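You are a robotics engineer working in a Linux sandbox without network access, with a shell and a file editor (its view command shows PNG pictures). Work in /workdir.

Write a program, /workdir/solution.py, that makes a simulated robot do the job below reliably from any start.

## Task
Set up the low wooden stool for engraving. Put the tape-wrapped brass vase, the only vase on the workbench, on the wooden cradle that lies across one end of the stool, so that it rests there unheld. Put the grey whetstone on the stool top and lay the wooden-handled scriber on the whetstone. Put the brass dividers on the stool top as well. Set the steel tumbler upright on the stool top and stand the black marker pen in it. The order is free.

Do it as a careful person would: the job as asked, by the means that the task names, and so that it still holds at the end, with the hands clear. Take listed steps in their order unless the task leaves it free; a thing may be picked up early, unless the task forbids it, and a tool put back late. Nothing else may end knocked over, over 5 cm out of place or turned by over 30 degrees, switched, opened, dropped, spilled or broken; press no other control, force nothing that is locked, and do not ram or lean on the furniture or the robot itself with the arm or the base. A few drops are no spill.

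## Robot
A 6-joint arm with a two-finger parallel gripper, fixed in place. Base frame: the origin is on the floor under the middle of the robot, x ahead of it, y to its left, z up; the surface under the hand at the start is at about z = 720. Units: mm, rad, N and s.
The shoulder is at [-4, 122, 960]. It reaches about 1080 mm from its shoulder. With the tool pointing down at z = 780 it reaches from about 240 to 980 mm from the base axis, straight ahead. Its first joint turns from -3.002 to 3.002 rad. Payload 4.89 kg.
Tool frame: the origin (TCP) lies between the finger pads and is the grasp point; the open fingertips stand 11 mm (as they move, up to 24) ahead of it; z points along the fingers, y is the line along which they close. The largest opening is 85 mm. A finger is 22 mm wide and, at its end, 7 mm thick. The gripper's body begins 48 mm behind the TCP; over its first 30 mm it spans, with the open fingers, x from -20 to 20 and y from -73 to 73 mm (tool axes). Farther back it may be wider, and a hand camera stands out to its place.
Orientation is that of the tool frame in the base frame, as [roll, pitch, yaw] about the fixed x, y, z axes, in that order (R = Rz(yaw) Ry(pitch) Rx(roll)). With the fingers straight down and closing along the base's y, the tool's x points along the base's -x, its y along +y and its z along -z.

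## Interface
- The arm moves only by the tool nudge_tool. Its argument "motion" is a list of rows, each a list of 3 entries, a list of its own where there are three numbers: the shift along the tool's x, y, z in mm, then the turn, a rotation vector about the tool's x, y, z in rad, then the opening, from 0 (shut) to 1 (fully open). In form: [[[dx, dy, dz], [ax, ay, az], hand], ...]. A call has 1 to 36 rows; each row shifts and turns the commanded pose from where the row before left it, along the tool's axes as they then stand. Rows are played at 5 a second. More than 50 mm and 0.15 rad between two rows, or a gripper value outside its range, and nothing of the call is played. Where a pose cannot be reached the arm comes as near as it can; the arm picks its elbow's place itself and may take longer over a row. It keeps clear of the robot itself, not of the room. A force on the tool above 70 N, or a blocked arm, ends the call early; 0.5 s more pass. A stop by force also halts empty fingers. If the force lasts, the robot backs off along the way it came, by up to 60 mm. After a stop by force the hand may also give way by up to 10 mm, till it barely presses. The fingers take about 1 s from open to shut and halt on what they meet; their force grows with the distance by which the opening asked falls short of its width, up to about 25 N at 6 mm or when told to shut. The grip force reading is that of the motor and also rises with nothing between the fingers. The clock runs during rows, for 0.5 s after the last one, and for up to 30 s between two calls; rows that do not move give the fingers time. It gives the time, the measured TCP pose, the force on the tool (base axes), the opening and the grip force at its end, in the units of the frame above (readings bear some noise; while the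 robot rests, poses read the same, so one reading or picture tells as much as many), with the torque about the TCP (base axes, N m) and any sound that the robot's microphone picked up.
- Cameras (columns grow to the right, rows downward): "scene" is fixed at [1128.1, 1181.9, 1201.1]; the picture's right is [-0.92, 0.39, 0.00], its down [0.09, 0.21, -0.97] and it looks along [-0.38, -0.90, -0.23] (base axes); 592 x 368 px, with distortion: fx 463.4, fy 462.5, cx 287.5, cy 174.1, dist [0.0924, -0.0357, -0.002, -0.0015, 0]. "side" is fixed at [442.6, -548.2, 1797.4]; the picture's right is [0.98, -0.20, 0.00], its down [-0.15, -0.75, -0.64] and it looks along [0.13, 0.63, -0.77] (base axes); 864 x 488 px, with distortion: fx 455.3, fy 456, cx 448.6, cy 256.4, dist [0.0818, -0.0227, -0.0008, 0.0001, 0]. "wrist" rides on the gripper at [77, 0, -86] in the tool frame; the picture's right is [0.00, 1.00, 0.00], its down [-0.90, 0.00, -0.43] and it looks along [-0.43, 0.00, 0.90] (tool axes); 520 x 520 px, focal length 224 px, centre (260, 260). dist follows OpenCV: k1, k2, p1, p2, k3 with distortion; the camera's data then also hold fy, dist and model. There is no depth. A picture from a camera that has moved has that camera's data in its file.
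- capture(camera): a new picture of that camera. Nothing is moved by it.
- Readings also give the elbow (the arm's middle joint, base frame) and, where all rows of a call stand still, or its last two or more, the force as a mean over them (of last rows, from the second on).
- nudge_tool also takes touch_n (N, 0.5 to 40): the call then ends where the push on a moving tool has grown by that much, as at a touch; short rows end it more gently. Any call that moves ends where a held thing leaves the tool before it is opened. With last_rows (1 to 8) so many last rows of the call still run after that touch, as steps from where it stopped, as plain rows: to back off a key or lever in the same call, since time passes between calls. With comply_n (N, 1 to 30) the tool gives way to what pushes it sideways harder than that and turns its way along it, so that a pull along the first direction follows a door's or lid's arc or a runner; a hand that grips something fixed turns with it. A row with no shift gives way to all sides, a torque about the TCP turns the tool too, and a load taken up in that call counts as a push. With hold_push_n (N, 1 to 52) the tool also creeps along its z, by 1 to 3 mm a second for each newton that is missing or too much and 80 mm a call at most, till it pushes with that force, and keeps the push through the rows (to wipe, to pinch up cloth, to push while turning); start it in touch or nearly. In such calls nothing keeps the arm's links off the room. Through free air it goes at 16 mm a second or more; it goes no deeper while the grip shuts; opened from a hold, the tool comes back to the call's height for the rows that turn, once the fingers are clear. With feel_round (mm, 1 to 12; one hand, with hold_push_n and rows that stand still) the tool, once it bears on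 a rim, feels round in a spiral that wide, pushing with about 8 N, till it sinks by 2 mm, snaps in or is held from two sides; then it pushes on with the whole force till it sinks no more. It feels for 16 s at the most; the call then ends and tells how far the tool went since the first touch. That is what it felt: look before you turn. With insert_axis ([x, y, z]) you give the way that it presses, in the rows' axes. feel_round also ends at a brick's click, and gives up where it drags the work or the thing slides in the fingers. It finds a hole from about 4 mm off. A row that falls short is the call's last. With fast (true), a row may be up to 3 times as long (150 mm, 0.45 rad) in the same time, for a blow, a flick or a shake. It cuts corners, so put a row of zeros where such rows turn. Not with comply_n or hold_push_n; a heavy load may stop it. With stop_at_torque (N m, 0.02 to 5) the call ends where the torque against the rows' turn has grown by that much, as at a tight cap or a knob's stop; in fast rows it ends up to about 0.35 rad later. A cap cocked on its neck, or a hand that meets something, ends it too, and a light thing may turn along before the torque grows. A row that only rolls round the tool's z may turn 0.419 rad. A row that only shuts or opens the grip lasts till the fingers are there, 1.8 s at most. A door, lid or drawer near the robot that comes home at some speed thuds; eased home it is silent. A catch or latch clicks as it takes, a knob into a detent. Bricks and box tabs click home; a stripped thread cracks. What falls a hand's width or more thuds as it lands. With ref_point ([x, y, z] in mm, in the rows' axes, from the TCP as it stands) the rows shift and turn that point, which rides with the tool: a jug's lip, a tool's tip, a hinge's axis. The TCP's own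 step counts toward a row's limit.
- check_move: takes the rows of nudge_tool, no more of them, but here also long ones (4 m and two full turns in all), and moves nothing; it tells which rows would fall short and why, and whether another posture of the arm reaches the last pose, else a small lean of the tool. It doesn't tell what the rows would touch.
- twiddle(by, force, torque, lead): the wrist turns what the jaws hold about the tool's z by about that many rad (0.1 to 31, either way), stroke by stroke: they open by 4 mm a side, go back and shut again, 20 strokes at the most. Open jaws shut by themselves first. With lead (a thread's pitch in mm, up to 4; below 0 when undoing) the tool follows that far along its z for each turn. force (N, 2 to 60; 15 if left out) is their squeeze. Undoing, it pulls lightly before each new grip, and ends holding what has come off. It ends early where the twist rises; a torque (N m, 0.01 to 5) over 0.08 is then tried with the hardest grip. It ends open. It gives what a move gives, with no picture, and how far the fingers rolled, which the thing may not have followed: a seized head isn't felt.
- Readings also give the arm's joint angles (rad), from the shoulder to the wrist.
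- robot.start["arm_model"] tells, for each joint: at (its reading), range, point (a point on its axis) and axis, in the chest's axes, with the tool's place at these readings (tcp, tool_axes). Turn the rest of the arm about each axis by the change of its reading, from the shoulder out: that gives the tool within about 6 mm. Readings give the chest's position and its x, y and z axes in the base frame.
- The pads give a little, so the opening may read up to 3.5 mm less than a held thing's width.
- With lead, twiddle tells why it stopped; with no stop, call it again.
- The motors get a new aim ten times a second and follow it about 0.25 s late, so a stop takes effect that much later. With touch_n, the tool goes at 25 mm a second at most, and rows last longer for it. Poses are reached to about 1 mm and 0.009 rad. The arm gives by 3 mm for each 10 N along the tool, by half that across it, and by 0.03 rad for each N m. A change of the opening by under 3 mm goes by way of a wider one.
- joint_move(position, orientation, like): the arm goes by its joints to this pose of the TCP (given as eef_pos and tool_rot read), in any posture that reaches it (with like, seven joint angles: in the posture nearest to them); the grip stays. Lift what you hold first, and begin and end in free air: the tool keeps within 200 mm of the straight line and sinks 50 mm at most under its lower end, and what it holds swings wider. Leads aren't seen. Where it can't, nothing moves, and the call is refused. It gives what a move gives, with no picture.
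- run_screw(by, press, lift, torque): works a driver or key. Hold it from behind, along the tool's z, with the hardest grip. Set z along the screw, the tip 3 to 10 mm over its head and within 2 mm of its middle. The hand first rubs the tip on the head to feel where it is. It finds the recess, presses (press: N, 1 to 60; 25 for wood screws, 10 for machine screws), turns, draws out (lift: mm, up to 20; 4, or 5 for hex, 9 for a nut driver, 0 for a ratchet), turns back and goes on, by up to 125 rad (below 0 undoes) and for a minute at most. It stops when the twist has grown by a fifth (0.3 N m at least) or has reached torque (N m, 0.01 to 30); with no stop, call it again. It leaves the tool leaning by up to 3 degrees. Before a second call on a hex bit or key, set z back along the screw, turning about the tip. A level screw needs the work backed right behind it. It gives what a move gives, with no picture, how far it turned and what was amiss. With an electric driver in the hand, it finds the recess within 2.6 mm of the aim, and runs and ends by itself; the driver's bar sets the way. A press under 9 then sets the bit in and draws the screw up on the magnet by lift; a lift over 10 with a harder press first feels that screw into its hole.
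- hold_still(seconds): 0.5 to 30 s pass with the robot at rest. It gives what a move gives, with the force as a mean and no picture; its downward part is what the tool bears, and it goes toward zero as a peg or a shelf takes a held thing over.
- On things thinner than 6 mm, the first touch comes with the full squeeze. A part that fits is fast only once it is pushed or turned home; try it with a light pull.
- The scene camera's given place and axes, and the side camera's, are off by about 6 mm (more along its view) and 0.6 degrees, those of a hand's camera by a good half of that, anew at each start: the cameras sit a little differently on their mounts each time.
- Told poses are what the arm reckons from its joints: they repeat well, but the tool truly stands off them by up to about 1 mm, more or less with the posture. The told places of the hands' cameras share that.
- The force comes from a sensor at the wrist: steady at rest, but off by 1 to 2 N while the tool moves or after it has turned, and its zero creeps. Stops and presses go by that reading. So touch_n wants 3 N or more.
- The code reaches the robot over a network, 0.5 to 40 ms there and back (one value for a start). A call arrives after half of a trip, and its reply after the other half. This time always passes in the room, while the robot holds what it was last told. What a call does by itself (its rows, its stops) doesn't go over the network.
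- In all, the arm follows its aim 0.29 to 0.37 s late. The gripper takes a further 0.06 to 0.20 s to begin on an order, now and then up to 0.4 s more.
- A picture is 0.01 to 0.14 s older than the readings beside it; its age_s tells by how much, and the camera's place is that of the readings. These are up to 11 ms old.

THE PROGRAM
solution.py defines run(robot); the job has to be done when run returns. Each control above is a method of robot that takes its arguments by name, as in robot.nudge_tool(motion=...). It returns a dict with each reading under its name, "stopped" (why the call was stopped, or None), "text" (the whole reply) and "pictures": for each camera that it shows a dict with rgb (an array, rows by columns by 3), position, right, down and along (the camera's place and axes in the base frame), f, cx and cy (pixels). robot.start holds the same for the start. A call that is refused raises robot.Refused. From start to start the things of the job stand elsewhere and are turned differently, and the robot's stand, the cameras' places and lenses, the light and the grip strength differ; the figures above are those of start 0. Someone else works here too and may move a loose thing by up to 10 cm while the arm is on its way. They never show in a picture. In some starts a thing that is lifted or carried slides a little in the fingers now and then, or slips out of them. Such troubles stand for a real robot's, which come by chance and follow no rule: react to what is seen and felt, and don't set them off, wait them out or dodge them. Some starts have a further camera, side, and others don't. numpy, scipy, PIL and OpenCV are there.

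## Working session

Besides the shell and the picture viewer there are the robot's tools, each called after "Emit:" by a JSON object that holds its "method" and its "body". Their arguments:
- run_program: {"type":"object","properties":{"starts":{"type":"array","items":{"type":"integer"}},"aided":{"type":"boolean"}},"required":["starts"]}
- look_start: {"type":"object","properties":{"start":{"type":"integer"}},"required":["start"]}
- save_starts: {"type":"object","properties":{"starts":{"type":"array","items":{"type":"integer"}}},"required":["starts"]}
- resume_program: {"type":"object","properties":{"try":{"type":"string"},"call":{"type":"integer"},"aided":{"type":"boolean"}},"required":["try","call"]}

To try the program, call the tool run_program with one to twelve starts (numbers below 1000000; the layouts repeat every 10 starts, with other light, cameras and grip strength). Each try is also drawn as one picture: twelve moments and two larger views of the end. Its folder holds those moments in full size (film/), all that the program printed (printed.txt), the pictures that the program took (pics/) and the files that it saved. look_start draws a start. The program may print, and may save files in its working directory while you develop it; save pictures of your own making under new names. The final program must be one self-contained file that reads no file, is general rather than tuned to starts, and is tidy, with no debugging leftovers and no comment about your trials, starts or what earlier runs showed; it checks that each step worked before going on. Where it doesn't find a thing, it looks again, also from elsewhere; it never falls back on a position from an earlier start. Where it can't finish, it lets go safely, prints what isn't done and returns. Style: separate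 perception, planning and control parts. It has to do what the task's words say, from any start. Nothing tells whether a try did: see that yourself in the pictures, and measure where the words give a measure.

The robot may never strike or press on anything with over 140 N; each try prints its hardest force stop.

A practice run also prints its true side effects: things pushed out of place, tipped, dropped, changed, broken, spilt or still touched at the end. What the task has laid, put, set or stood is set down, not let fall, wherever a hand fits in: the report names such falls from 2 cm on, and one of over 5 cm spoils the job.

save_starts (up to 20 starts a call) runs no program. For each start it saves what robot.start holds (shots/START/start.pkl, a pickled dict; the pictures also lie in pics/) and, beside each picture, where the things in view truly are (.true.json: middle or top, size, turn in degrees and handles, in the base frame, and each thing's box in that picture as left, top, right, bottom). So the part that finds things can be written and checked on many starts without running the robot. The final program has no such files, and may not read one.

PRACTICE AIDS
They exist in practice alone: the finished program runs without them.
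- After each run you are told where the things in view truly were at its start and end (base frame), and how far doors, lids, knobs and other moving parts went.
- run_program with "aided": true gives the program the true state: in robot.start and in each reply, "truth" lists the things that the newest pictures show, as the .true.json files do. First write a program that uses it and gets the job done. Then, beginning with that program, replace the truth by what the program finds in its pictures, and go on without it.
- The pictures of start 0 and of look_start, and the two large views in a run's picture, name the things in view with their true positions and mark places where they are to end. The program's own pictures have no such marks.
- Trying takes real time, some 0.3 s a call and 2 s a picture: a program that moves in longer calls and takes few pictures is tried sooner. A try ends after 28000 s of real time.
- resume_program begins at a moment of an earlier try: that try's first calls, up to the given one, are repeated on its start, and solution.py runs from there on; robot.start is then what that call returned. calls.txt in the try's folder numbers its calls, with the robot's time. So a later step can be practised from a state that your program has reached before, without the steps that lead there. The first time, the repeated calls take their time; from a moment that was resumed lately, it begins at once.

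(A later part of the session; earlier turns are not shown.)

```bash
cd /workdir && wc -l src/*.py && cat src/c_task.py
```

```text
  191 src/a_model.py
  224 src/b_find.py
  160 src/b_look.py
  142 src/b_view.py
  329 src/c_plan.py
  337 src/c_task.py
  143 src/d_control.py
  314 src/e_job.py
 1840 total
@dataclass
class Grasp:
    """A way to take a thing. `tool` and `ready` (where the last approach begins) are in the thing's frame."""
    tool: np.ndarray
    ready: np.ndarray
    opening: float          # before the fingers shut
    width: float            # once they have shut
    release: float          # to let go
    cost: float
    sideways: bool = False  # the hand comes from the side of the standing thing, and leaves that way
    grounded: bool = False  # the fingertips feel for the support first
    parking: tuple = None   # poses and their costs, if the thing is only to be put where it can be taken better

    def lift(self, pose):
        """The shift that raises the thing from that pose: back along a steep approach, else straight up."""
        way = (pose @ (self.ready - self.tool))[:3, 3]
        return shift(*LIFT * (way / way[2] if unit(way)[2] > 0.5 else UP))


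SPINS = np.radians(np.arange(-180, 180, 10))
LIFT = 45.0


def from_the_side(height, dip, depth, camera_up=True):
    """The tool at a round thing's axis, pointing along x and down by dip degrees, the axis that deep in the hand."""
    pointing = turn("y", np.radians(dip - 90)) @ turn("z", np.pi * camera_up) @ FINGERS_DOWN
    return shift(z=height) @ pointing @ shift(z=depth)


def vase_grasps():
    """By the stem, level and deep in the hand so that the belly rests on the fingers; failing that, aslant."""
    kinds = [(from_the_side(72, 0, 23), 33, 0), (from_the_side(75, 20, 0, False), 28, 60),
             (from_the_side(71, 27, -5, False), 28, 70), (from_the_side(274, 35, -4, False), 33, 140)]
    for (hand, width, cost), spin in itertools.product(kinds, SPINS):
        tool, ready = turn("z", spin) @ [hand, shift(-95, 0, 20) @ hand]
        yield Grasp(tool, ready, 66, width, 66, cost, sideways=True)


def tumbler_grasps():
    """Round the narrow lower part, so that it seats in the fingers; failing that, by the rim with one finger inside."""
    for (height, dip, depth), spin in itertools.product(((42, 15, 2), (44, 22, -3)), SPINS):
        hand = from_the_side(height, dip, depth)
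        tool, ready = turn("z", spin) @ [hand, shift(-85, 0, 25) @ hand]
        yield Grasp(tool, ready, FULL_OPENING, 70, FULL_OPENING, dip - 15, sideways=True)
    for spin, lean, flip in itertools.product(SPINS[::2], (0, 15, -15, 30, -30), (0, np.pi)):
        tool = (turn("z", spin) @ shift(0, 38.6, 96 + abs(lean) / 6) @ turn("x", -0.08) @ turn("y", np.radians(lean))
                @ turn("z", flip) @ FINGERS_DOWN @ shift(z=-12))
        yield Grasp(tool, shift(z=75) @ tool, 30, 7, 24, 80 + 0.3 * abs(lean))


def lying_grasps(name, places, leans):
    """From above, across a thing that lies along its x, at these places and leaning along it by these degrees."""
    opening, width = {"whetstone": (82, 52), "scriber": (38, 12), "dividers": (50, 18), "pen": (42, 17)}[name]
    grounded = name != "whetstone"
    for place, lean, flip, squeezed in itertools.product(places, leans, (0, np.pi), (False, True)):
        tip = 1 - REST_HEIGHT[name] + 11 * abs(np.sin(np.radians(lean))) + (0 if grounded else 4)
        tool = (shift(place, 0, tip) @ turn("y", np.radians(lean)) @ turn("z", flip) @ FINGERS_DOWN
                @ shift(z=-fingertip_reach(width)))
        cost = 0.4 * abs(lean - leans[0]) + 0.6 * abs(place - places[0]) + 12 * squeezed
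        ready = shift(60 * np.tan(np.radians(lean)) * (abs(lean - leans[0]) > 20), 0, 60) @ tool
        yield Grasp(tool, ready, width + 15 if squeezed else opening, width, width + 15, cost, grounded=grounded)


ANY_LEAN = (0, 15, -15, 28, -28, 42, -42, 55, -55)


def edge_grasps():
    """From above, by the upper part of a whetstone that stands on its long edge."""
    for lean, flip in itertools.product(ANY_LEAN[:5], (0, np.pi)):
        tool = (turn("x", -np.pi / 2) @ shift(z=6) @ turn("y", np.radians(lean)) @ turn("z", flip) @ FINGERS_DOWN
                @ shift(z=-fingertip_reach(25)))
        yield Grasp(tool, tool @ shift(z=-65), 50, 25, 36, abs(lean), sideways=True)


def grasps(name):
    """The ways to take a thing to its goal. The pen is taken aslant, by its cap, to be stood up."""
    if name in ("vase", "tumbler"):
        return list(vase_grasps() if name == "vase" else tumbler_grasps())
    if name == "pen":
        return list(lying_grasps(name, (36, 28), (45, 38, 52)))
    places = {"whetstone": (0, -14, 14, -28, 28), "scriber": (-14, -26, -2, -40, -54),
              "dividers": (-22, -8, -40, -60, 12)}[name]
    return list(lying_grasps(name, places, ANY_LEAN))


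def parking_grasps(name):
    """The ways to take a thing only to put it elsewhere on the bench."""
    if name == "pen":
        return list(lying_grasps(name, (0, 20, -20, 38, -38), ANY_LEAN))
    if name == "whetstone":
        return grasps(name) + list(edge_grasps())
    if name not in ("vase", "tumbler"):
        return grasps(name)
    height, width, opening = (76, 30, 66) if name == "vase" else (50, 70, FULL_OPENING)
    hands = [(from_the_side(height, dip, 0, camera_up), abs(dip))
             for dip in (0, 20, -20, 35, -35, 48, -48) for camera_up in (True, False)]
    return [Grasp(*(turn("z", spin) @ [hand, hand @ shift(z=-85)]), opening, width, opening, cost, sideways=True)
            for (hand, cost), spin in itertools.product(hands, SPINS)]


SUPPORT = {"vase": "cradle", "whetstone": "stool", "scriber": "whetstone", "dividers": "stool", "tumbler": "stool",
           "pen": "tumbler"}
LAYOUT = {"whetstone": (-135, 50), "dividers": (-80, -72), "tumbler": (-12, 14)}  # on the stool top, where it is free


def elbow_room(world, name, poses, others):
    """How far a thing in each of these poses is from the nearest of the others."""
    hull = SHAPES[name].hull()
    return gap_to(world.solids(others - {name}) + world.clutter, carried(poses, np.c_[hull, np.zeros(len(hull))]))


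def free_spots(world, name, count=5):
    """The best free places on the stool top, as (pose, cost)."""
    turns = (0,) if name == "tumbler" else (0, 0.35, -0.35, np.pi / 2)
    options = np.array(list(itertools.product(range(-120, 121, 15), range(-120, 121, 15), turns)))
    local = turn("z", options[:, 2])
    local[:, :3, 3] = np.c_[options[:, :2] + LAYOUT[name], np.full(len(local), REST_HEIGHT[name])]
    from_edge = (STOOL_HALF - np.abs(apply(local, SHAPES[name].hull())[..., :2])).min((1, 2))
    poses = world.poses["stool"] @ local
    gap = elbow_room(world, name, poses, set(SHAPES) - {"stool"})
    cost = 0.15 * np.hypot(*options[:, :2].T) + 12 * np.abs(options[:, 2]) + 2 * np.maximum(0, 30 - gap)
    return [(poses[k], cost[k]) for k in np.argsort(cost) if from_edge[k] >= 20 and gap[k] >= 10][:count]


def goals(world, name):
    """Poses in which a thing may be set down, with their costs."""
    base = world.poses[SUPPORT[name]]
    if name == "vase":
        options = [(base @ turn("z", spin), 0) for spin in SPINS]
    elif name == "tumbler":
        options = [(pose @ turn("z", spin), cost) for pose, cost in free_spots(world, name, 3) for spin in SPINS[::2]]
    elif name == "pen":
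        stances = [(shift(foot, 0, TUMBLER_FLOOR + 2) @ turn("y", np.radians(lean - 90)) @ shift(PEN_HALF), 0.5 * lean)
                   for foot, lean in ((-5, 9), (-12, 14), (-17, 19))]
        options = [(base @ turn("z", spin) @ stance, cost) for spin in SPINS[::2] for stance, cost in stances]
    else:
        on_top = base @ shift(z=REST_HEIGHT["whetstone"] + REST_HEIGHT[name])
        spots = [(on_top, 0)] if name == "scriber" else free_spots(world, name)
        options = [(pose @ turn("z", flip), cost) for pose, cost in spots for flip in (0, np.pi)]
    if not options:
        raise NoWay(f"no free place for the {name} on the stool")
    poses, costs = zip(*options)
    return np.array(poses), np.array(costs, float)


def rate(*checks):
    """Cost of each candidate from its (space, tool poses, clearance needed) checks; infinite where one fails."""
    joints = solve_joints(checks[0][1], checks[0][0].flipped)[0]
    joints[:, 4] = np.abs(joints[:, 4])
    slack = np.minimum(joints - JOINT_LOW, JOINT_HIGH - joints)
    cost = 40 * np.maximum(0, 0.35 - slack).sum(-1) + 1.5 * np.abs(joints[:, 5])
    for space, tools, needed in checks:
        alive = np.flatnonzero(np.isfinite(cost))
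        spare = space.room(tools[alive]) - needed
        cost[alive] += np.where(spare < 0, np.inf, 0.7 * np.maximum(0, 15 - spare))
    return cost


HOVER = {"pen": 135.0, "vase": 60.0, "tumbler": 70.0}  # how far over its goal a thing arrives
USUAL_HOVER = 45.0


@dataclass
class Place:
    """A way to set a thing down: the tool at the goal, above it, and withdrawn afterwards."""
    cost: float
    flipped: bool
    there: np.ndarray
    above: np.ndarray
    away: np.ndarray


def plan_places(world, joints, hold, grasp):
    """Ways to set the held thing down, coming from these joint angles, best first."""
    poses, preference = grasp.parking or goals(world, hold.name)
    there = poses @ inverse(hold.pose)
    above = shift(z=HOVER.get(hold.name, USUAL_HOVER)) @ there
    away = there @ inverse(grasp.tool) @ grasp.ready if grasp.sideways else shift(z=80) @ there
    preference, places = preference + 80 * np.abs(there[:, 2, 1]), []
    for flipped in (False, True)[:1 + grasp.sideways]:
        cost = preference + travel(joints, solve_joints(there, flipped)[0]) + rate(
            (Space(world, flipped, grasp.release, hold, (SUPPORT[hold.name], "stool")), there, 3),
            (Space(world, flipped, grasp.width, hold), above, 8),
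            (Space(world, flipped, grasp.release, touching=(hold.name,)), away, 8))
        places += [Place(cost[k], flipped, there[k], above[k], away[k]) for k in np.flatnonzero(np.isfinite(cost))]
    return sorted(places, key=lambda place: place.cost)


def rated_grasps(world, name, options, failed=()):
    """(Cost, grasp, flipped) for the grasps that have room, best first; those like the failed tool poses come late."""
    pose = world.poses[name]
    options = [grasp for grasp in options if abs((pose @ grasp.tool)[2, 1]) < 0.45]
    under = [n for n in world.poses if n in ("stool", "cradle", "whetstone") and lies_over(world, name, n)]
    rest = replace(world, poses={n: p for n, p in world.poses.items() if n != name})
    takes = []
    postures = (False, True) if name in ("vase", "tumbler") else (False,)
    for flipped, opening in itertools.product(postures, {grasp.opening for grasp in options}):
        group = [grasp for grasp in options if grasp.opening == opening]
        tools, ready = pose @ np.array([(grasp.tool, grasp.ready) for grasp in group]).swapaxes(0, 1)
        lifted = np.array([grasp.lift(pose) for grasp in group]) @ tools
        cost = rate((Space(world, flipped, opening, touching=(name, *under)), tools, 2),
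                    (Space(world, flipped, opening), ready, 6), (Space(rest, flipped, opening), lifted, 4))
        cost += 80 * np.abs(tools[:, 2, 1])
        for tool in failed:
            close = np.linalg.norm(tools[:, :3, 3] - tool[:3, 3], axis=1) < 30
            cost += 50 * (close & (tools[:, :3, 2] @ tool[:3, 2] > 0.9))
        takes += [(cost[k] + group[k].cost, group[k], flipped) for k in np.flatnonzero(np.isfinite(cost))]
    return sorted(takes, key=lambda take: take[0])


# From how a thing will rest to how it may be let go: round things turned about their axis, the whetstone also aslant.
LEEWAY = {"vase": turn("z", SPINS), "tumbler": turn("z", SPINS),
          "whetstone": [np.eye(4), shift(z=15) @ turn("x", np.pi / 4)]}


def parking_places(world, name):
    """Poses on bare spots of the bench from which a thing can be taken well, and their costs."""
    options, spots, places = grasps(name), [*world.spots, middle(name, world.poses[name])[:2]], []
    for (rank, look), spot in itertools.product(enumerate(LOOKS[name]), spots):
        poses = shift(*spot, world.bench) @ turn("z", SPINS[::4][:len(look.turns)]) @ look.rest
        for parked in poses[elbow_room(world, name, poses, set(SHAPES)) > 35]:
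            for cost, _, _ in rated_grasps(replace(world, poses={**world.poses, name: parked}), name, options)[:1]:
                cost += 60 * rank + 0.02 * distance(parked, world.poses[name])
                places += [(parked @ leeway, cost) for leeway in LEEWAY.get(name, [np.eye(4)])]
    if not places:
        raise NoWay(f"no place to park the {name}")
    return tuple(map(np.array, zip(*places)))


def feasible_grasp(world, start, start_flipped, name, takes):
    """The best take that can be got to and lets the thing be carried to a place, as (grasp, flipped); or None."""
    pose = world.poses[name]
    for detours, batch in itertools.product((0, 100), range(0, min(len(takes), 48), 8)):
        plans = []
        for cost, grasp, flipped in takes[batch:batch + 8]:
            hold = hold_of(name, pose, pose @ grasp.tool)
            places = plan_places(world, solve_joints(pose @ grasp.tool, flipped)[0], hold, grasp)
            plans += [(cost + place.cost, grasp, flipped, hold, place) for place in places[:1]]
        for _, grasp, flipped, hold, place in sorted(plans, key=lambda plan: plan[0])[:2 if detours else 8]:
            laden, empty = Space(world, flipped, grasp.width, hold), Space(world, start_flipped, grasp.opening)
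            if (journey(laden, grasp.lift(pose) @ pose @ grasp.tool, place.above, place.flipped, detours) is not None
                    and journey(empty, start, pose @ grasp.ready, flipped) is not None):
                return grasp, flipped
    return None


def plan_grasp(world, start, start_flipped, name, failed):
    """A grasp, and the wrist posture for it, that takes a thing to its goal or else to a better place on the bench."""
    plan = feasible_grasp(world, start, start_flipped, name, rated_grasps(world, name, grasps(name), failed))
    takes = [] if plan else rated_grasps(world, name, parking_grasps(name), failed)
    if takes:
        parking = parking_places(world, name)
        takes = [(cost, replace(grasp, parking=parking), flipped) for cost, grasp, flipped in takes]
        plan = feasible_grasp(world, start, start_flipped, name, takes)
    if not plan:
        raise NoWay(f"no way to take the {name}")
    return plan


def lies_over(world, name, support):
    """Whether a thing is on or just over the top of a box-shaped one."""
    local, top = apply(inverse(world.poses[support]), world.poses[name][None, :3, 3])[0], SHAPES[support].high
    return bool((np.abs(local[:2]) < top[:2]).all() and -4 < local[2] - top[2] < 70)


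def loose_about_goal(world, name):
    """The loose things whose places matter when this one is set down."""
    if SUPPORT[name] != "stool":
        return [SUPPORT[name]] if SUPPORT[name] in SUPPORT else []
    return [n for n in world.poses if n in SUPPORT and n not in (name, "vase", "pen") and lies_over(world, n, "stool")]


def in_place(world, name):
    """Whether a thing rests as the job asks, well inside the edges of its support."""
    support = SUPPORT[name]
    if name not in world.poses or support not in world.poses:
        return False
    local = inverse(world.poses[support]) @ world.poses[name]
    if name == "scriber":
        off, leeway = apply(local, np.array([[-15.0, 0, 0]]))[0, :2], (36, 17)
    elif name == "vase":
        off, leeway = local[:2, 3], (14, 60)
    else:
        off, leeway = apply(local, SHAPES[name].hull())[:, :2], STOOL_HALF
    resting = local[2, 2] > 0.95 and abs(local[2, 3] - SHAPES[support].high[2] - REST_HEIGHT[name]) < 9
    return bool(resting and (np.abs(off) < leeway).all())


def plan_survey(space, number):
    """Tool poses that show the reachable bench from well above: a near ring and, on the way back, a far one.

    Each further survey looks from other places.
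    """
    rings = ((540, 1150, -10, (88, 62)), (420, 1150, 0, (35, 5, -25, -55)), (720, 1220, 10, (-35, -10, 15, 40, 65)))
    aside, yaw = np.radians(((0, 0), (12, 25), (-12, -25))[number % 3])
    poses = []
    for radius, height, lean, azimuths in rings:
        for azimuth in np.radians(azimuths) + aside:
            pose = (shift(*SHOULDER[:2], height) @ turn("z", azimuth) @ shift(radius) @ turn("z", yaw)
                    @ turn("y", -np.radians(lean)) @ FINGERS_DOWN)
            options = np.array([pose, shift(z=90) @ pose])
            poses += list(options[replace(space, flipped=False).room(options) > 30][:1])
    return poses


CAMERA_ON_TOOL = shift(77, 0, -86) @ turn("y", -0.443) @ turn("z", np.pi / 2)


def plan_views(space, joints, target, reach, without, earlier):
    """(Tool pose, flipped) pairs that show a point from about that far off with nothing in between, best first.

    They look from other directions than the earlier camera places.
    """
    options = np.array(list(itertools.product(SPINS[::2], np.radians(range(0, 80, 15)), (1.0, 1.25))))
    cameras = turn("z", options[:, 0]) @ turn("y", -options[:, 1]) @ FINGERS_DOWN @ turn("z", np.pi / 2)
    cameras[:, :3, 3] = target - reach * options[:, 2:] * cameras[:, :3, 2]
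    tools = cameras @ turn("x", -0.25) @ inverse(CAMERA_ON_TOOL)
    sightlines = np.linspace(target + 25 * UP, cameras[:, :3, 3], 16, axis=1)
    hidden = gap_to(space.solids(without), np.concatenate([sightlines, np.full((len(tools), 16, 1), 12)], -1)) < 0
    preference = 14 * options[:, 1] + 30 * (options[:, 2] - 1) + 100 * hidden
    for place in earlier:
        preference += 60 * (cameras[:, :3, 2] @ unit(target - place) > np.cos(0.45))
    views = []
    for flipped in (False, True):
        cost = preference + rate((replace(space, flipped=flipped), tools, 20))
        cost += travel(joints, solve_joints(tools, flipped)[0])
        views += [(cost[k] + 25 * flipped, tools[k], flipped) for k in np.flatnonzero(np.isfinite(cost))]
    return [view[1:] for view in sorted(views, key=lambda view: view[0])]


def plan_retreat(space, tool):
    """The pose a short way up or back that gives the hand the most room."""
    steps = ((0, 0), (60, 0), (0, 60), (40, 40), (20, 80))
    options = np.array([shift(z=rise) @ tool @ shift(z=-back) for rise, back in steps])
    return options[np.minimum(space.room(options), 40).argmax()]
```

```bash
cd /workdir && cat src/d_control.py src/e_job.py
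```

```text
# ======================================================================================
# Control
# ======================================================================================

class Arm:
    """Plays planned ways on the robot and keeps its latest readings."""
    MAX_ROWS = 36

    def __init__(self, robot):
        self.robot, self.state = robot, robot.start
        self.order = min(FULL_OPENING, self.state["width"])
        self.aim = self.tool  # the commanded pose, from which rows count; a push can hold the tool off it
        self.hold = None

    @property
    def tool(self):
        pose = shift(*self.state["eef_pos"])
        pose[:3, :3] = Rotation.from_euler("xyz", self.state["tool_rot"]).as_matrix()
        return pose

    @property
    def width(self):
        return self.state["width"]

    @property
    def joints(self):
        return np.delete(self.state["joint angles"], 2)

    @property
    def flipped(self):
        return bool(self.joints[4] < 0)

    def space(self, world):
        return Space(world, self.flipped, self.width if self.hold else self.order, self.hold)

    def picture(self):
        """A picture of the hand camera, and the corners of whatever rides in its sight."""
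        parts = hand_outline(self.width) + ([apply(self.hold.pose, SHAPES[self.hold.name].hull())] if self.hold else [])
        return self.robot.capture(camera="wrist")["pictures"]["wrist"], [apply(self.tool, part) for part in parts]

    def play(self, poses, **options):
        """One call through these poses; returns why it was stopped, if it was."""
        steps = inverse(np.array([self.aim, *poses[:-1]])) @ np.array(poses)
        turns = Rotation.from_matrix(steps[:, :3, :3]).as_rotvec()
        rows = [[step[:3, 3].tolist(), by.tolist(), self.order / FULL_OPENING] for step, by in zip(steps, turns)]
        try:
            self.state = self.robot.nudge_tool(motion=rows, **options)
        except self.robot.Refused as refusal:
            raise Setback(f"a move was refused: {refusal}") from refusal
        if not np.allclose(steps, np.eye(4)):
            self.aim = self.tool
        self.check_hold()
        return self.state["stopped"]

    def check_hold(self):
        if self.hold and (self.width < 1.5 or "left the tool" in (self.state["stopped"] or "")):
            self.hold = None
            raise Slip("it slipped out of the fingers")

    def note_settling(self):
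        """Bring the hold up to date with the opening; True if the thing has settled since it was last asked."""
        before, self.hold = self.hold, self.hold.settled(self.width)
        return self.hold is not before

    def paced(self, leg, pace):
        """The leg as calls of rows that speed up and slow down gently; pace is 1 for the top speed."""
        rotations = Rotation.from_matrix(leg[:, :3, :3])
        effort = np.max([np.linalg.norm(np.diff(leg[:, :3, 3], axis=0), axis=1) / 46,
                         (rotations[:-1].inv() * rotations[1:]).magnitude() / 0.135,
                         np.abs(wrap(np.diff(solve_joints(leg, self.flipped)[0], axis=0))).max(1) / 0.18], 0)
        way = np.r_[0, np.cumsum(effort / pace + 1e-6)]
        bounds = np.linspace(0, way[-1], 2 + int(way[-1] / (self.MAX_ROWS - 4)))
        for begin, end in zip(bounds, bounds[1:]):
            count = int(np.ceil(end - begin)) + 2
            speed = np.minimum(1, np.minimum(np.arange(1, count + 1), np.arange(count, 0, -1)) / 3)
            marks = np.minimum(begin + (end - begin) * np.cumsum(speed) / speed.sum(), way[-1])
            poses = np.tile(np.eye(4), (count, 1, 1))
            poses[:, :3, :3] = Slerp(way, rotations)(marks).as_matrix()
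            poses[:, :3, 3] = np.transpose([np.interp(marks, way, leg[:, k, 3]) for k in range(3)])
            yield list(poses)

    def go(self, world, ends):
        """Go to the first of these (tool pose, flipped) ends to which there is a clear way; returns its index."""
        index, way = first_journey(self.space(world), self.aim, ends)
        for by_joints, legs in itertools.groupby(way, key=lambda leg: isinstance(leg, Crossing)):
            if by_joints:
                self.cross(next(legs))
            else:
                self.glide(legs, 0.6 if self.hold else 1.0)
        return index

    def cross(self, crossing):
        goal = arm_frames(crossing.joints)[-1]
        try:
            self.state = self.robot.joint_move(position=goal[:3, 3].tolist(), orientation=roll_pitch_yaw(goal),
                                               like=np.insert(crossing.joints, 2, 0).tolist())
        except self.robot.Refused as refusal:
            raise Setback(f"a move was refused: {refusal}") from refusal
        self.aim = self.tool
        self.check_hold()
        if self.state["stopped"] or np.abs(self.joints - crossing.joints).max() > 0.15:
            raise Setback("the wrist did not reach its other posture")

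    def glide(self, legs, pace):
        calls = [[]]
        for poses in itertools.chain.from_iterable(self.paced(leg, pace) for leg in legs):
            if len(calls[-1]) + len(poses) > self.MAX_ROWS:
                calls.append([])
            calls[-1] += poses
        for poses in filter(None, calls):
            stopped = self.play(poses)
            if stopped:
                raise Setback(f"a move was stopped: {stopped}")
            if distance(self.tool, poses[-1]) > 8:
                raise Setback("a move fell short")

    def slide(self, goal, pace=0.5):
        self.glide([straight(self.aim, goal)], pace)

    def feel(self, goal, force, step, expected=0.0):
        """Creep straight towards the goal; True if something stops the tool.

        A touch counts at once within the expected distance from the goal; farther off it has to come twice.
        """
        for _ in range(4):
            before = self.tool
            count = int(np.clip(np.ceil(distance(self.aim, goal) / step), 1, self.MAX_ROWS))
            if not self.play(straight(self.aim, goal, count + 1)[1:], touch_n=force):
                return False
            if distance(self.tool, goal) < expected or distance(self.tool, before) < 3:
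                break
        return True

    def grip(self, opening):
        self.order = float(opening)
        self.play([self.aim] * 3)
        return self.width

    def let_go(self, opening):
        self.hold = None
        self.grip(opening)


# ======================================================================================
# The job
# ======================================================================================

class Lookout:
    """Takes the hand camera round and keeps the world up to date."""
    SEARCH_RADIUS = 1050.0  # round the shoulder
    ROLL_RADIUS = 600.0     # round the place where a thing fell
    VIEW_REACH = {"stool": 400.0, "cradle": 300.0, "vase": 330.0}
    USUAL_REACH = 240.0

    def __init__(self, arm, world):
        self.arm, self.world = arm, world
        self.calibration = Calibration()
        self.surveys = 0

    def views(self, shots):
        if not self.arm.hold:
            for picture, _ in shots:
                self.calibration.add(picture)
            self.calibration.solve()
        return [View(picture, self.calibration, in_sight) for picture, in_sight in shots]

    def survey(self):
        """Views of the whole bench."""
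        shots = []
        for pose in plan_survey(self.arm.space(self.world), self.surveys):
            with contextlib.suppress(NoWay):
                self.arm.go(self.world, [(pose, False)])
                shots.append(self.arm.picture())
        self.surveys += 1
        if not shots:
            raise NoWay("no way to look over the bench")
        return self.views(shots)

    def look_at(self, place, reach, name, earlier):
        """Two views of a place, from other directions than the earlier camera places, to which theirs are added."""
        shots = []
        for _ in range(2):
            poses = plan_views(self.arm.space(self.world), self.arm.joints, place, reach, (name,), earlier)
            self.arm.go(self.world, poses)
            shots.append(self.arm.picture())
            earlier.append(np.array(shots[-1][0]["position"]))
        return self.views(shots)

    def note(self, name, pose):
        self.world.poses[name] = aligned(name, pose, self.world.poses.get(name, pose)[:3, 0])

    def get_bearings(self):
        """Find the stool with its cradle, and whatever else shows from above."""
        poses = self.world.poses
        for _ in range(3):
            views = self.survey()
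            for name in LOOKS:
                if name not in poses and (name == "stool" or "stool" in poses):
                    region = (poses["stool"][:3, 3], 230) if name == "cradle" else (SHOULDER, self.SEARCH_RADIUS)
                    sighting = Finder(self.world, name, views).find(*region)
                    if sighting.score > 0.8 * CONVINCING[name]:
                        self.note(name, sighting.pose)
            if "cradle" in poses:
                poses["stool"] = aligned("stool", poses["stool"], (poses["cradle"] - poses["stool"])[:3, 3])
                self.world.clutter = other_brassware(self.world, views)
                self.world.spots = [pose[:2, 3] for pose in poses.values() if pose[2, 3] < self.world.bench + 20]
                return
        raise Setback("the stool with its cradle was not found")

    def examine(self, name, place, wide=False):
        """Look for a thing about a place, from two sides; True once two close views agree on it."""
        earlier = []
        for _ in range(3):
            reach = self.VIEW_REACH.get(name, self.USUAL_REACH) + 110 * wide
            views = self.look_at(place, reach, name, earlier)
            sighting = Finder(self.world, name, views).find(place, 0.7 * reach + 80 * wide)
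            agreed = sighting.score > CONVINCING[name]
            if not agreed:  # it may have been moved between the two pictures
                sighting = Finder(self.world, name, views[1:]).find(place, 0.7 * reach)
                if sighting.score < CONVINCING[name]:
                    return False
            self.note(name, sighting.pose)
            place, before = middle(name, sighting.pose), place
            if agreed and not wide and np.linalg.norm(place - before) < 70:
                return True
            wide = False
        return False

    def locate(self, name, fallen=False):
        """Bring a thing's pose up to date; if it is not about its last place, search the bench for it."""
        last = middle(name, self.world.poses[name]) if name in self.world.poses else None
        with contextlib.suppress(NoWay):
            if last is not None and self.examine(name, last, wide=fallen):
                return
        region = (last, self.ROLL_RADIUS) if fallen else (SHOULDER, self.SEARCH_RADIUS)
        views, ruled_out = self.survey(), []
        for _ in range(3):
            sighting = Finder(self.world, name, views).find(*region, ruled_out)
            if sighting.score < 0.6 * CONVINCING[name]:
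                break
            ruled_out.append(middle(name, sighting.pose))
            with contextlib.suppress(NoWay):
                if self.examine(name, ruled_out[-1], wide=True):
                    return
        raise Setback(f"the {name} was not found")

    def recheck(self, names, views=None, leeway=1):
        """Compare these things with the views, or a picture from here; returns those that moved and those not seen."""
        views, moved, unseen = views or self.views([self.arm.picture()]), [], []
        for name in names:
            believed, pose = self.world.poses[name], Finder(self.world, name, views).track()
            tolerance = leeway * (13 if name == "vase" else 7)
            if pose is None:
                unseen.append(name)
            elif displacement(name, believed, aligned(name, pose, believed[:3, 0])) > tolerance:
                self.note(name, pose)
                moved.append(name)
        return moved, unseen


class Job:
    TRIES = 8

    def __init__(self, robot):
        self.world, self.arm = World(), Arm(robot)
        self.lookout = Lookout(self.arm, self.world)
        self.tries = dict.fromkeys(SUPPORT, 0)
        self.done = set()
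        self.lost = set()          # things that may have bounced or rolled from their believed place
        self.fallen = set()        # things that have slipped, and have not been set down properly since
        self.failed_grasps = []    # tool poses that the hand did not get to, or at which it missed

    def run(self):
        self.lookout.get_bearings()
        while self.due():
            while self.due():
                self.attempt(self.due()[0])
            self.inspect()

    def due(self):
        """The things that are still to be placed and whose supports are ready."""
        return [name for name, support in SUPPORT.items() if name not in self.done and self.tries[name] < self.TRIES
                and (support in self.done or support not in SUPPORT)]

    def attempt(self, name):
        self.tries[name] += 1
        try:
            if name == "vase":
                self.lookout.locate("cradle")
            if not self.check(name) or name in self.fallen:
                grasp = self.approach(name)
                self.move(name, grasp)
                if grasp.parking:
                    print(f"{name}: put down elsewhere, to be taken anew")
                elif name == "pen":  # it has been felt to reach the tumbler's floor
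                    self.done.add(name)
                elif not self.check(name):
                    raise Setback("it did not stay in its place")
        except Setback as setback:
            print(f"{name}: {setback}")
            self.back_off()

    def check(self, name):
        """Look at a thing and record whether it is in its place."""
        self.done.discard(name)
        self.lookout.locate(name, fallen=name in self.lost)
        self.lost.discard(name)
        if name == "tumbler" and self.world.poses[name][2, 2] < 0.9:
            self.done.discard("pen")
        if name != "pen" and in_place(self.world, name):
            self.done.add(name)
        return name in self.done

    def inspect(self):
        """Look the stool over once more; what is no longer in its place becomes due again."""
        names = [name for name in SUPPORT if name in self.done and name != "pen"]
        try:
            views = self.lookout.look_at(self.world.poses["stool"][:3, 3] + 60 * UP, 340, "stool", [])
            moved, unseen = self.lookout.recheck(names, views)
            for name in names:
                if name in moved + unseen or not in_place(self.world, name):
                    self.check(name)
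        except Setback as setback:
            print(f"last look: {setback}")
            self.back_off()

    def move(self, name, grasp):
        origin = self.take(name, grasp)
        self.done.discard(name)
        self.fallen.discard(name)
        try:
            self.arm.slide(origin.above, 0.3)
            self.deliver(name, grasp)
        except Slip:
            self.note_fall(name)
            raise
        except Setback:
            if self.arm.hold:
                self.put_back(name, grasp, origin)
            raise

    def approach(self, name):
        """Bring the open hand before the thing, following it if it has been moved; returns the grasp."""
        confirmed = False  # whether a closer look has just borne out the believed pose against the view from here
        for _ in range(4):
            grasp, flipped = plan_grasp(self.world, self.arm.aim, self.arm.flipped, name, self.failed_grasps)
            pose, self.arm.order = self.world.poses[name], grasp.opening
            try:
                self.arm.go(self.world, [(pose @ grasp.ready, flipped)])
            except Setback:
                self.failed_grasps.append(pose @ grasp.tool)
                raise
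            moved, unseen = self.lookout.recheck([name], leeway=2 if confirmed else 1)
            if not moved and (confirmed or not unseen):
                return grasp
            self.lookout.locate(name)
            confirmed = displacement(name, pose, self.world.poses[name]) < 7
        raise Setback("it does not stay in one place")

    def take(self, name, grasp):
        """Go in and grip; returns the place from which the thing is taken."""
        arm, pose = self.arm, self.world.poses[name]
        goal, ready = pose @ grasp.tool, arm.aim
        if grasp.grounded:
            arm.slide(shift(z=18) @ goal)
            arm.feel(shift(z=-14) @ goal, 4, 2, expected=14)
            ahead = fingertip_reach(grasp.width) - fingertip_reach(grasp.opening)
            arm.slide(shift(z=1) @ arm.tool @ shift(z=-ahead))
        else:
            arm.feel(goal, 4, 5, expected=3)
        if distance(arm.tool, goal) > 14:
            trouble = "the hand met something on its way in"
        elif abs(arm.grip(0) - grasp.width) > 4 + 0.22 * grasp.width:
            trouble = "the fingers did not close on it properly"
        else:
            arm.hold = hold_of(name, pose, arm.tool)
            return Place(0, arm.flipped, arm.aim, grasp.lift(pose) @ arm.aim, ready)
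        self.failed_grasps.append(goal)
        arm.grip(grasp.opening)
        arm.slide(ready)
        raise Setback(trouble)

    def deliver(self, name, grasp):
        """Carry the held thing over its goal, see that all is there as believed, and set it down."""
        arm, world, support = self.arm, self.world, SUPPORT[name]
        confirmed = False  # whether a closer look has shown the support in its place
        for count in range(5):
            places = plan_places(world, arm.joints, arm.hold, grasp)
            place = places[arm.go(world, [(place.above, place.flipped) for place in places])]
            if arm.note_settling():
                continue
            near = [] if grasp.parking else loose_about_goal(world, name)
            moved, unseen = self.lookout.recheck(near, leeway=1 + count / 3) if near else ([], [])
            if support in unseen and not confirmed:
                confirmed = self.check(support)
                if not confirmed:
                    raise Setback(f"the {support} is no longer in its place")
            elif not moved:
                if self.lower(place) and not arm.note_settling():
                    return self.release(name, grasp, place)
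                arm.slide(place.above, 0.3)
                confirmed = False
        raise Setback("its support was not felt where it should be")

    def lower(self, place):
        """Feel down from above a place; True if the held thing lands at about the planned height."""
        touched = (self.arm.feel(shift(z=25) @ place.there, 4, 5)
                   or self.arm.feel(shift(z=-12) @ place.there, 3, 2, expected=17))
        return touched and distance(self.arm.tool, place.there) < 16 + self.arm.hold.sag(self.arm.width)

    def release(self, name, grasp, place):
        self.world.poses[name] = place.there @ self.arm.hold.pose
        self.arm.let_go(grasp.release)
        self.arm.slide(place.away @ inverse(place.there) @ self.arm.aim)
        self.arm.order = FULL_OPENING

    def put_back(self, name, grasp, origin):
        """Set the held thing down where it came from or, with no way there, on whatever is beneath it."""
        arm = self.arm
        try:
            try:
                arm.go(self.world, [(shift(z=rise) @ origin.above, origin.flipped) for rise in (50, 0)])
                arm.feel(origin.above, 4, 5)
                self.lower(origin)
                self.release(name, grasp, origin)
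            except NoWay:
                arm.feel(shift(z=self.world.bench - arm.aim[2, 3]) @ arm.aim, 4, 15)
        except Setback as setback:
            print(f"{name}, on its way back: {setback}")
        if arm.hold or arm.order == 0:
            self.note_fall(name)
            arm.let_go(grasp.release)

    def note_fall(self, name):
        """Believe the thing to be on the surface under the hand."""
        spot = self.arm.tool[:3, 3]
        self.world.poses[name] = shift(*spot[:2], ground(self.world, name, spot[None])[0] + REST_HEIGHT[name])
        self.lost.add(name)
        self.fallen.add(name)

    def back_off(self):
        """After a setback: get the empty hand into the open."""
        with contextlib.suppress(Setback):
            self.arm.order = max(self.arm.order, 40)
            self.arm.feel(plan_retreat(self.arm.space(self.world), self.arm.aim), 10, 5)
        self.arm.order = FULL_OPENING


def run(robot):
    job = Job(robot)
    try:
        job.run()
    except Setback as setback:
        print(setback)
    undone = [f"the {name} is not {'in' if name == 'pen' else 'on'} the {support}" for name, support in SUPPORT.items()
              if name not in job.done]
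    print("Not done: " + "; ".join(undone) if undone else "The stool is set up.")
```

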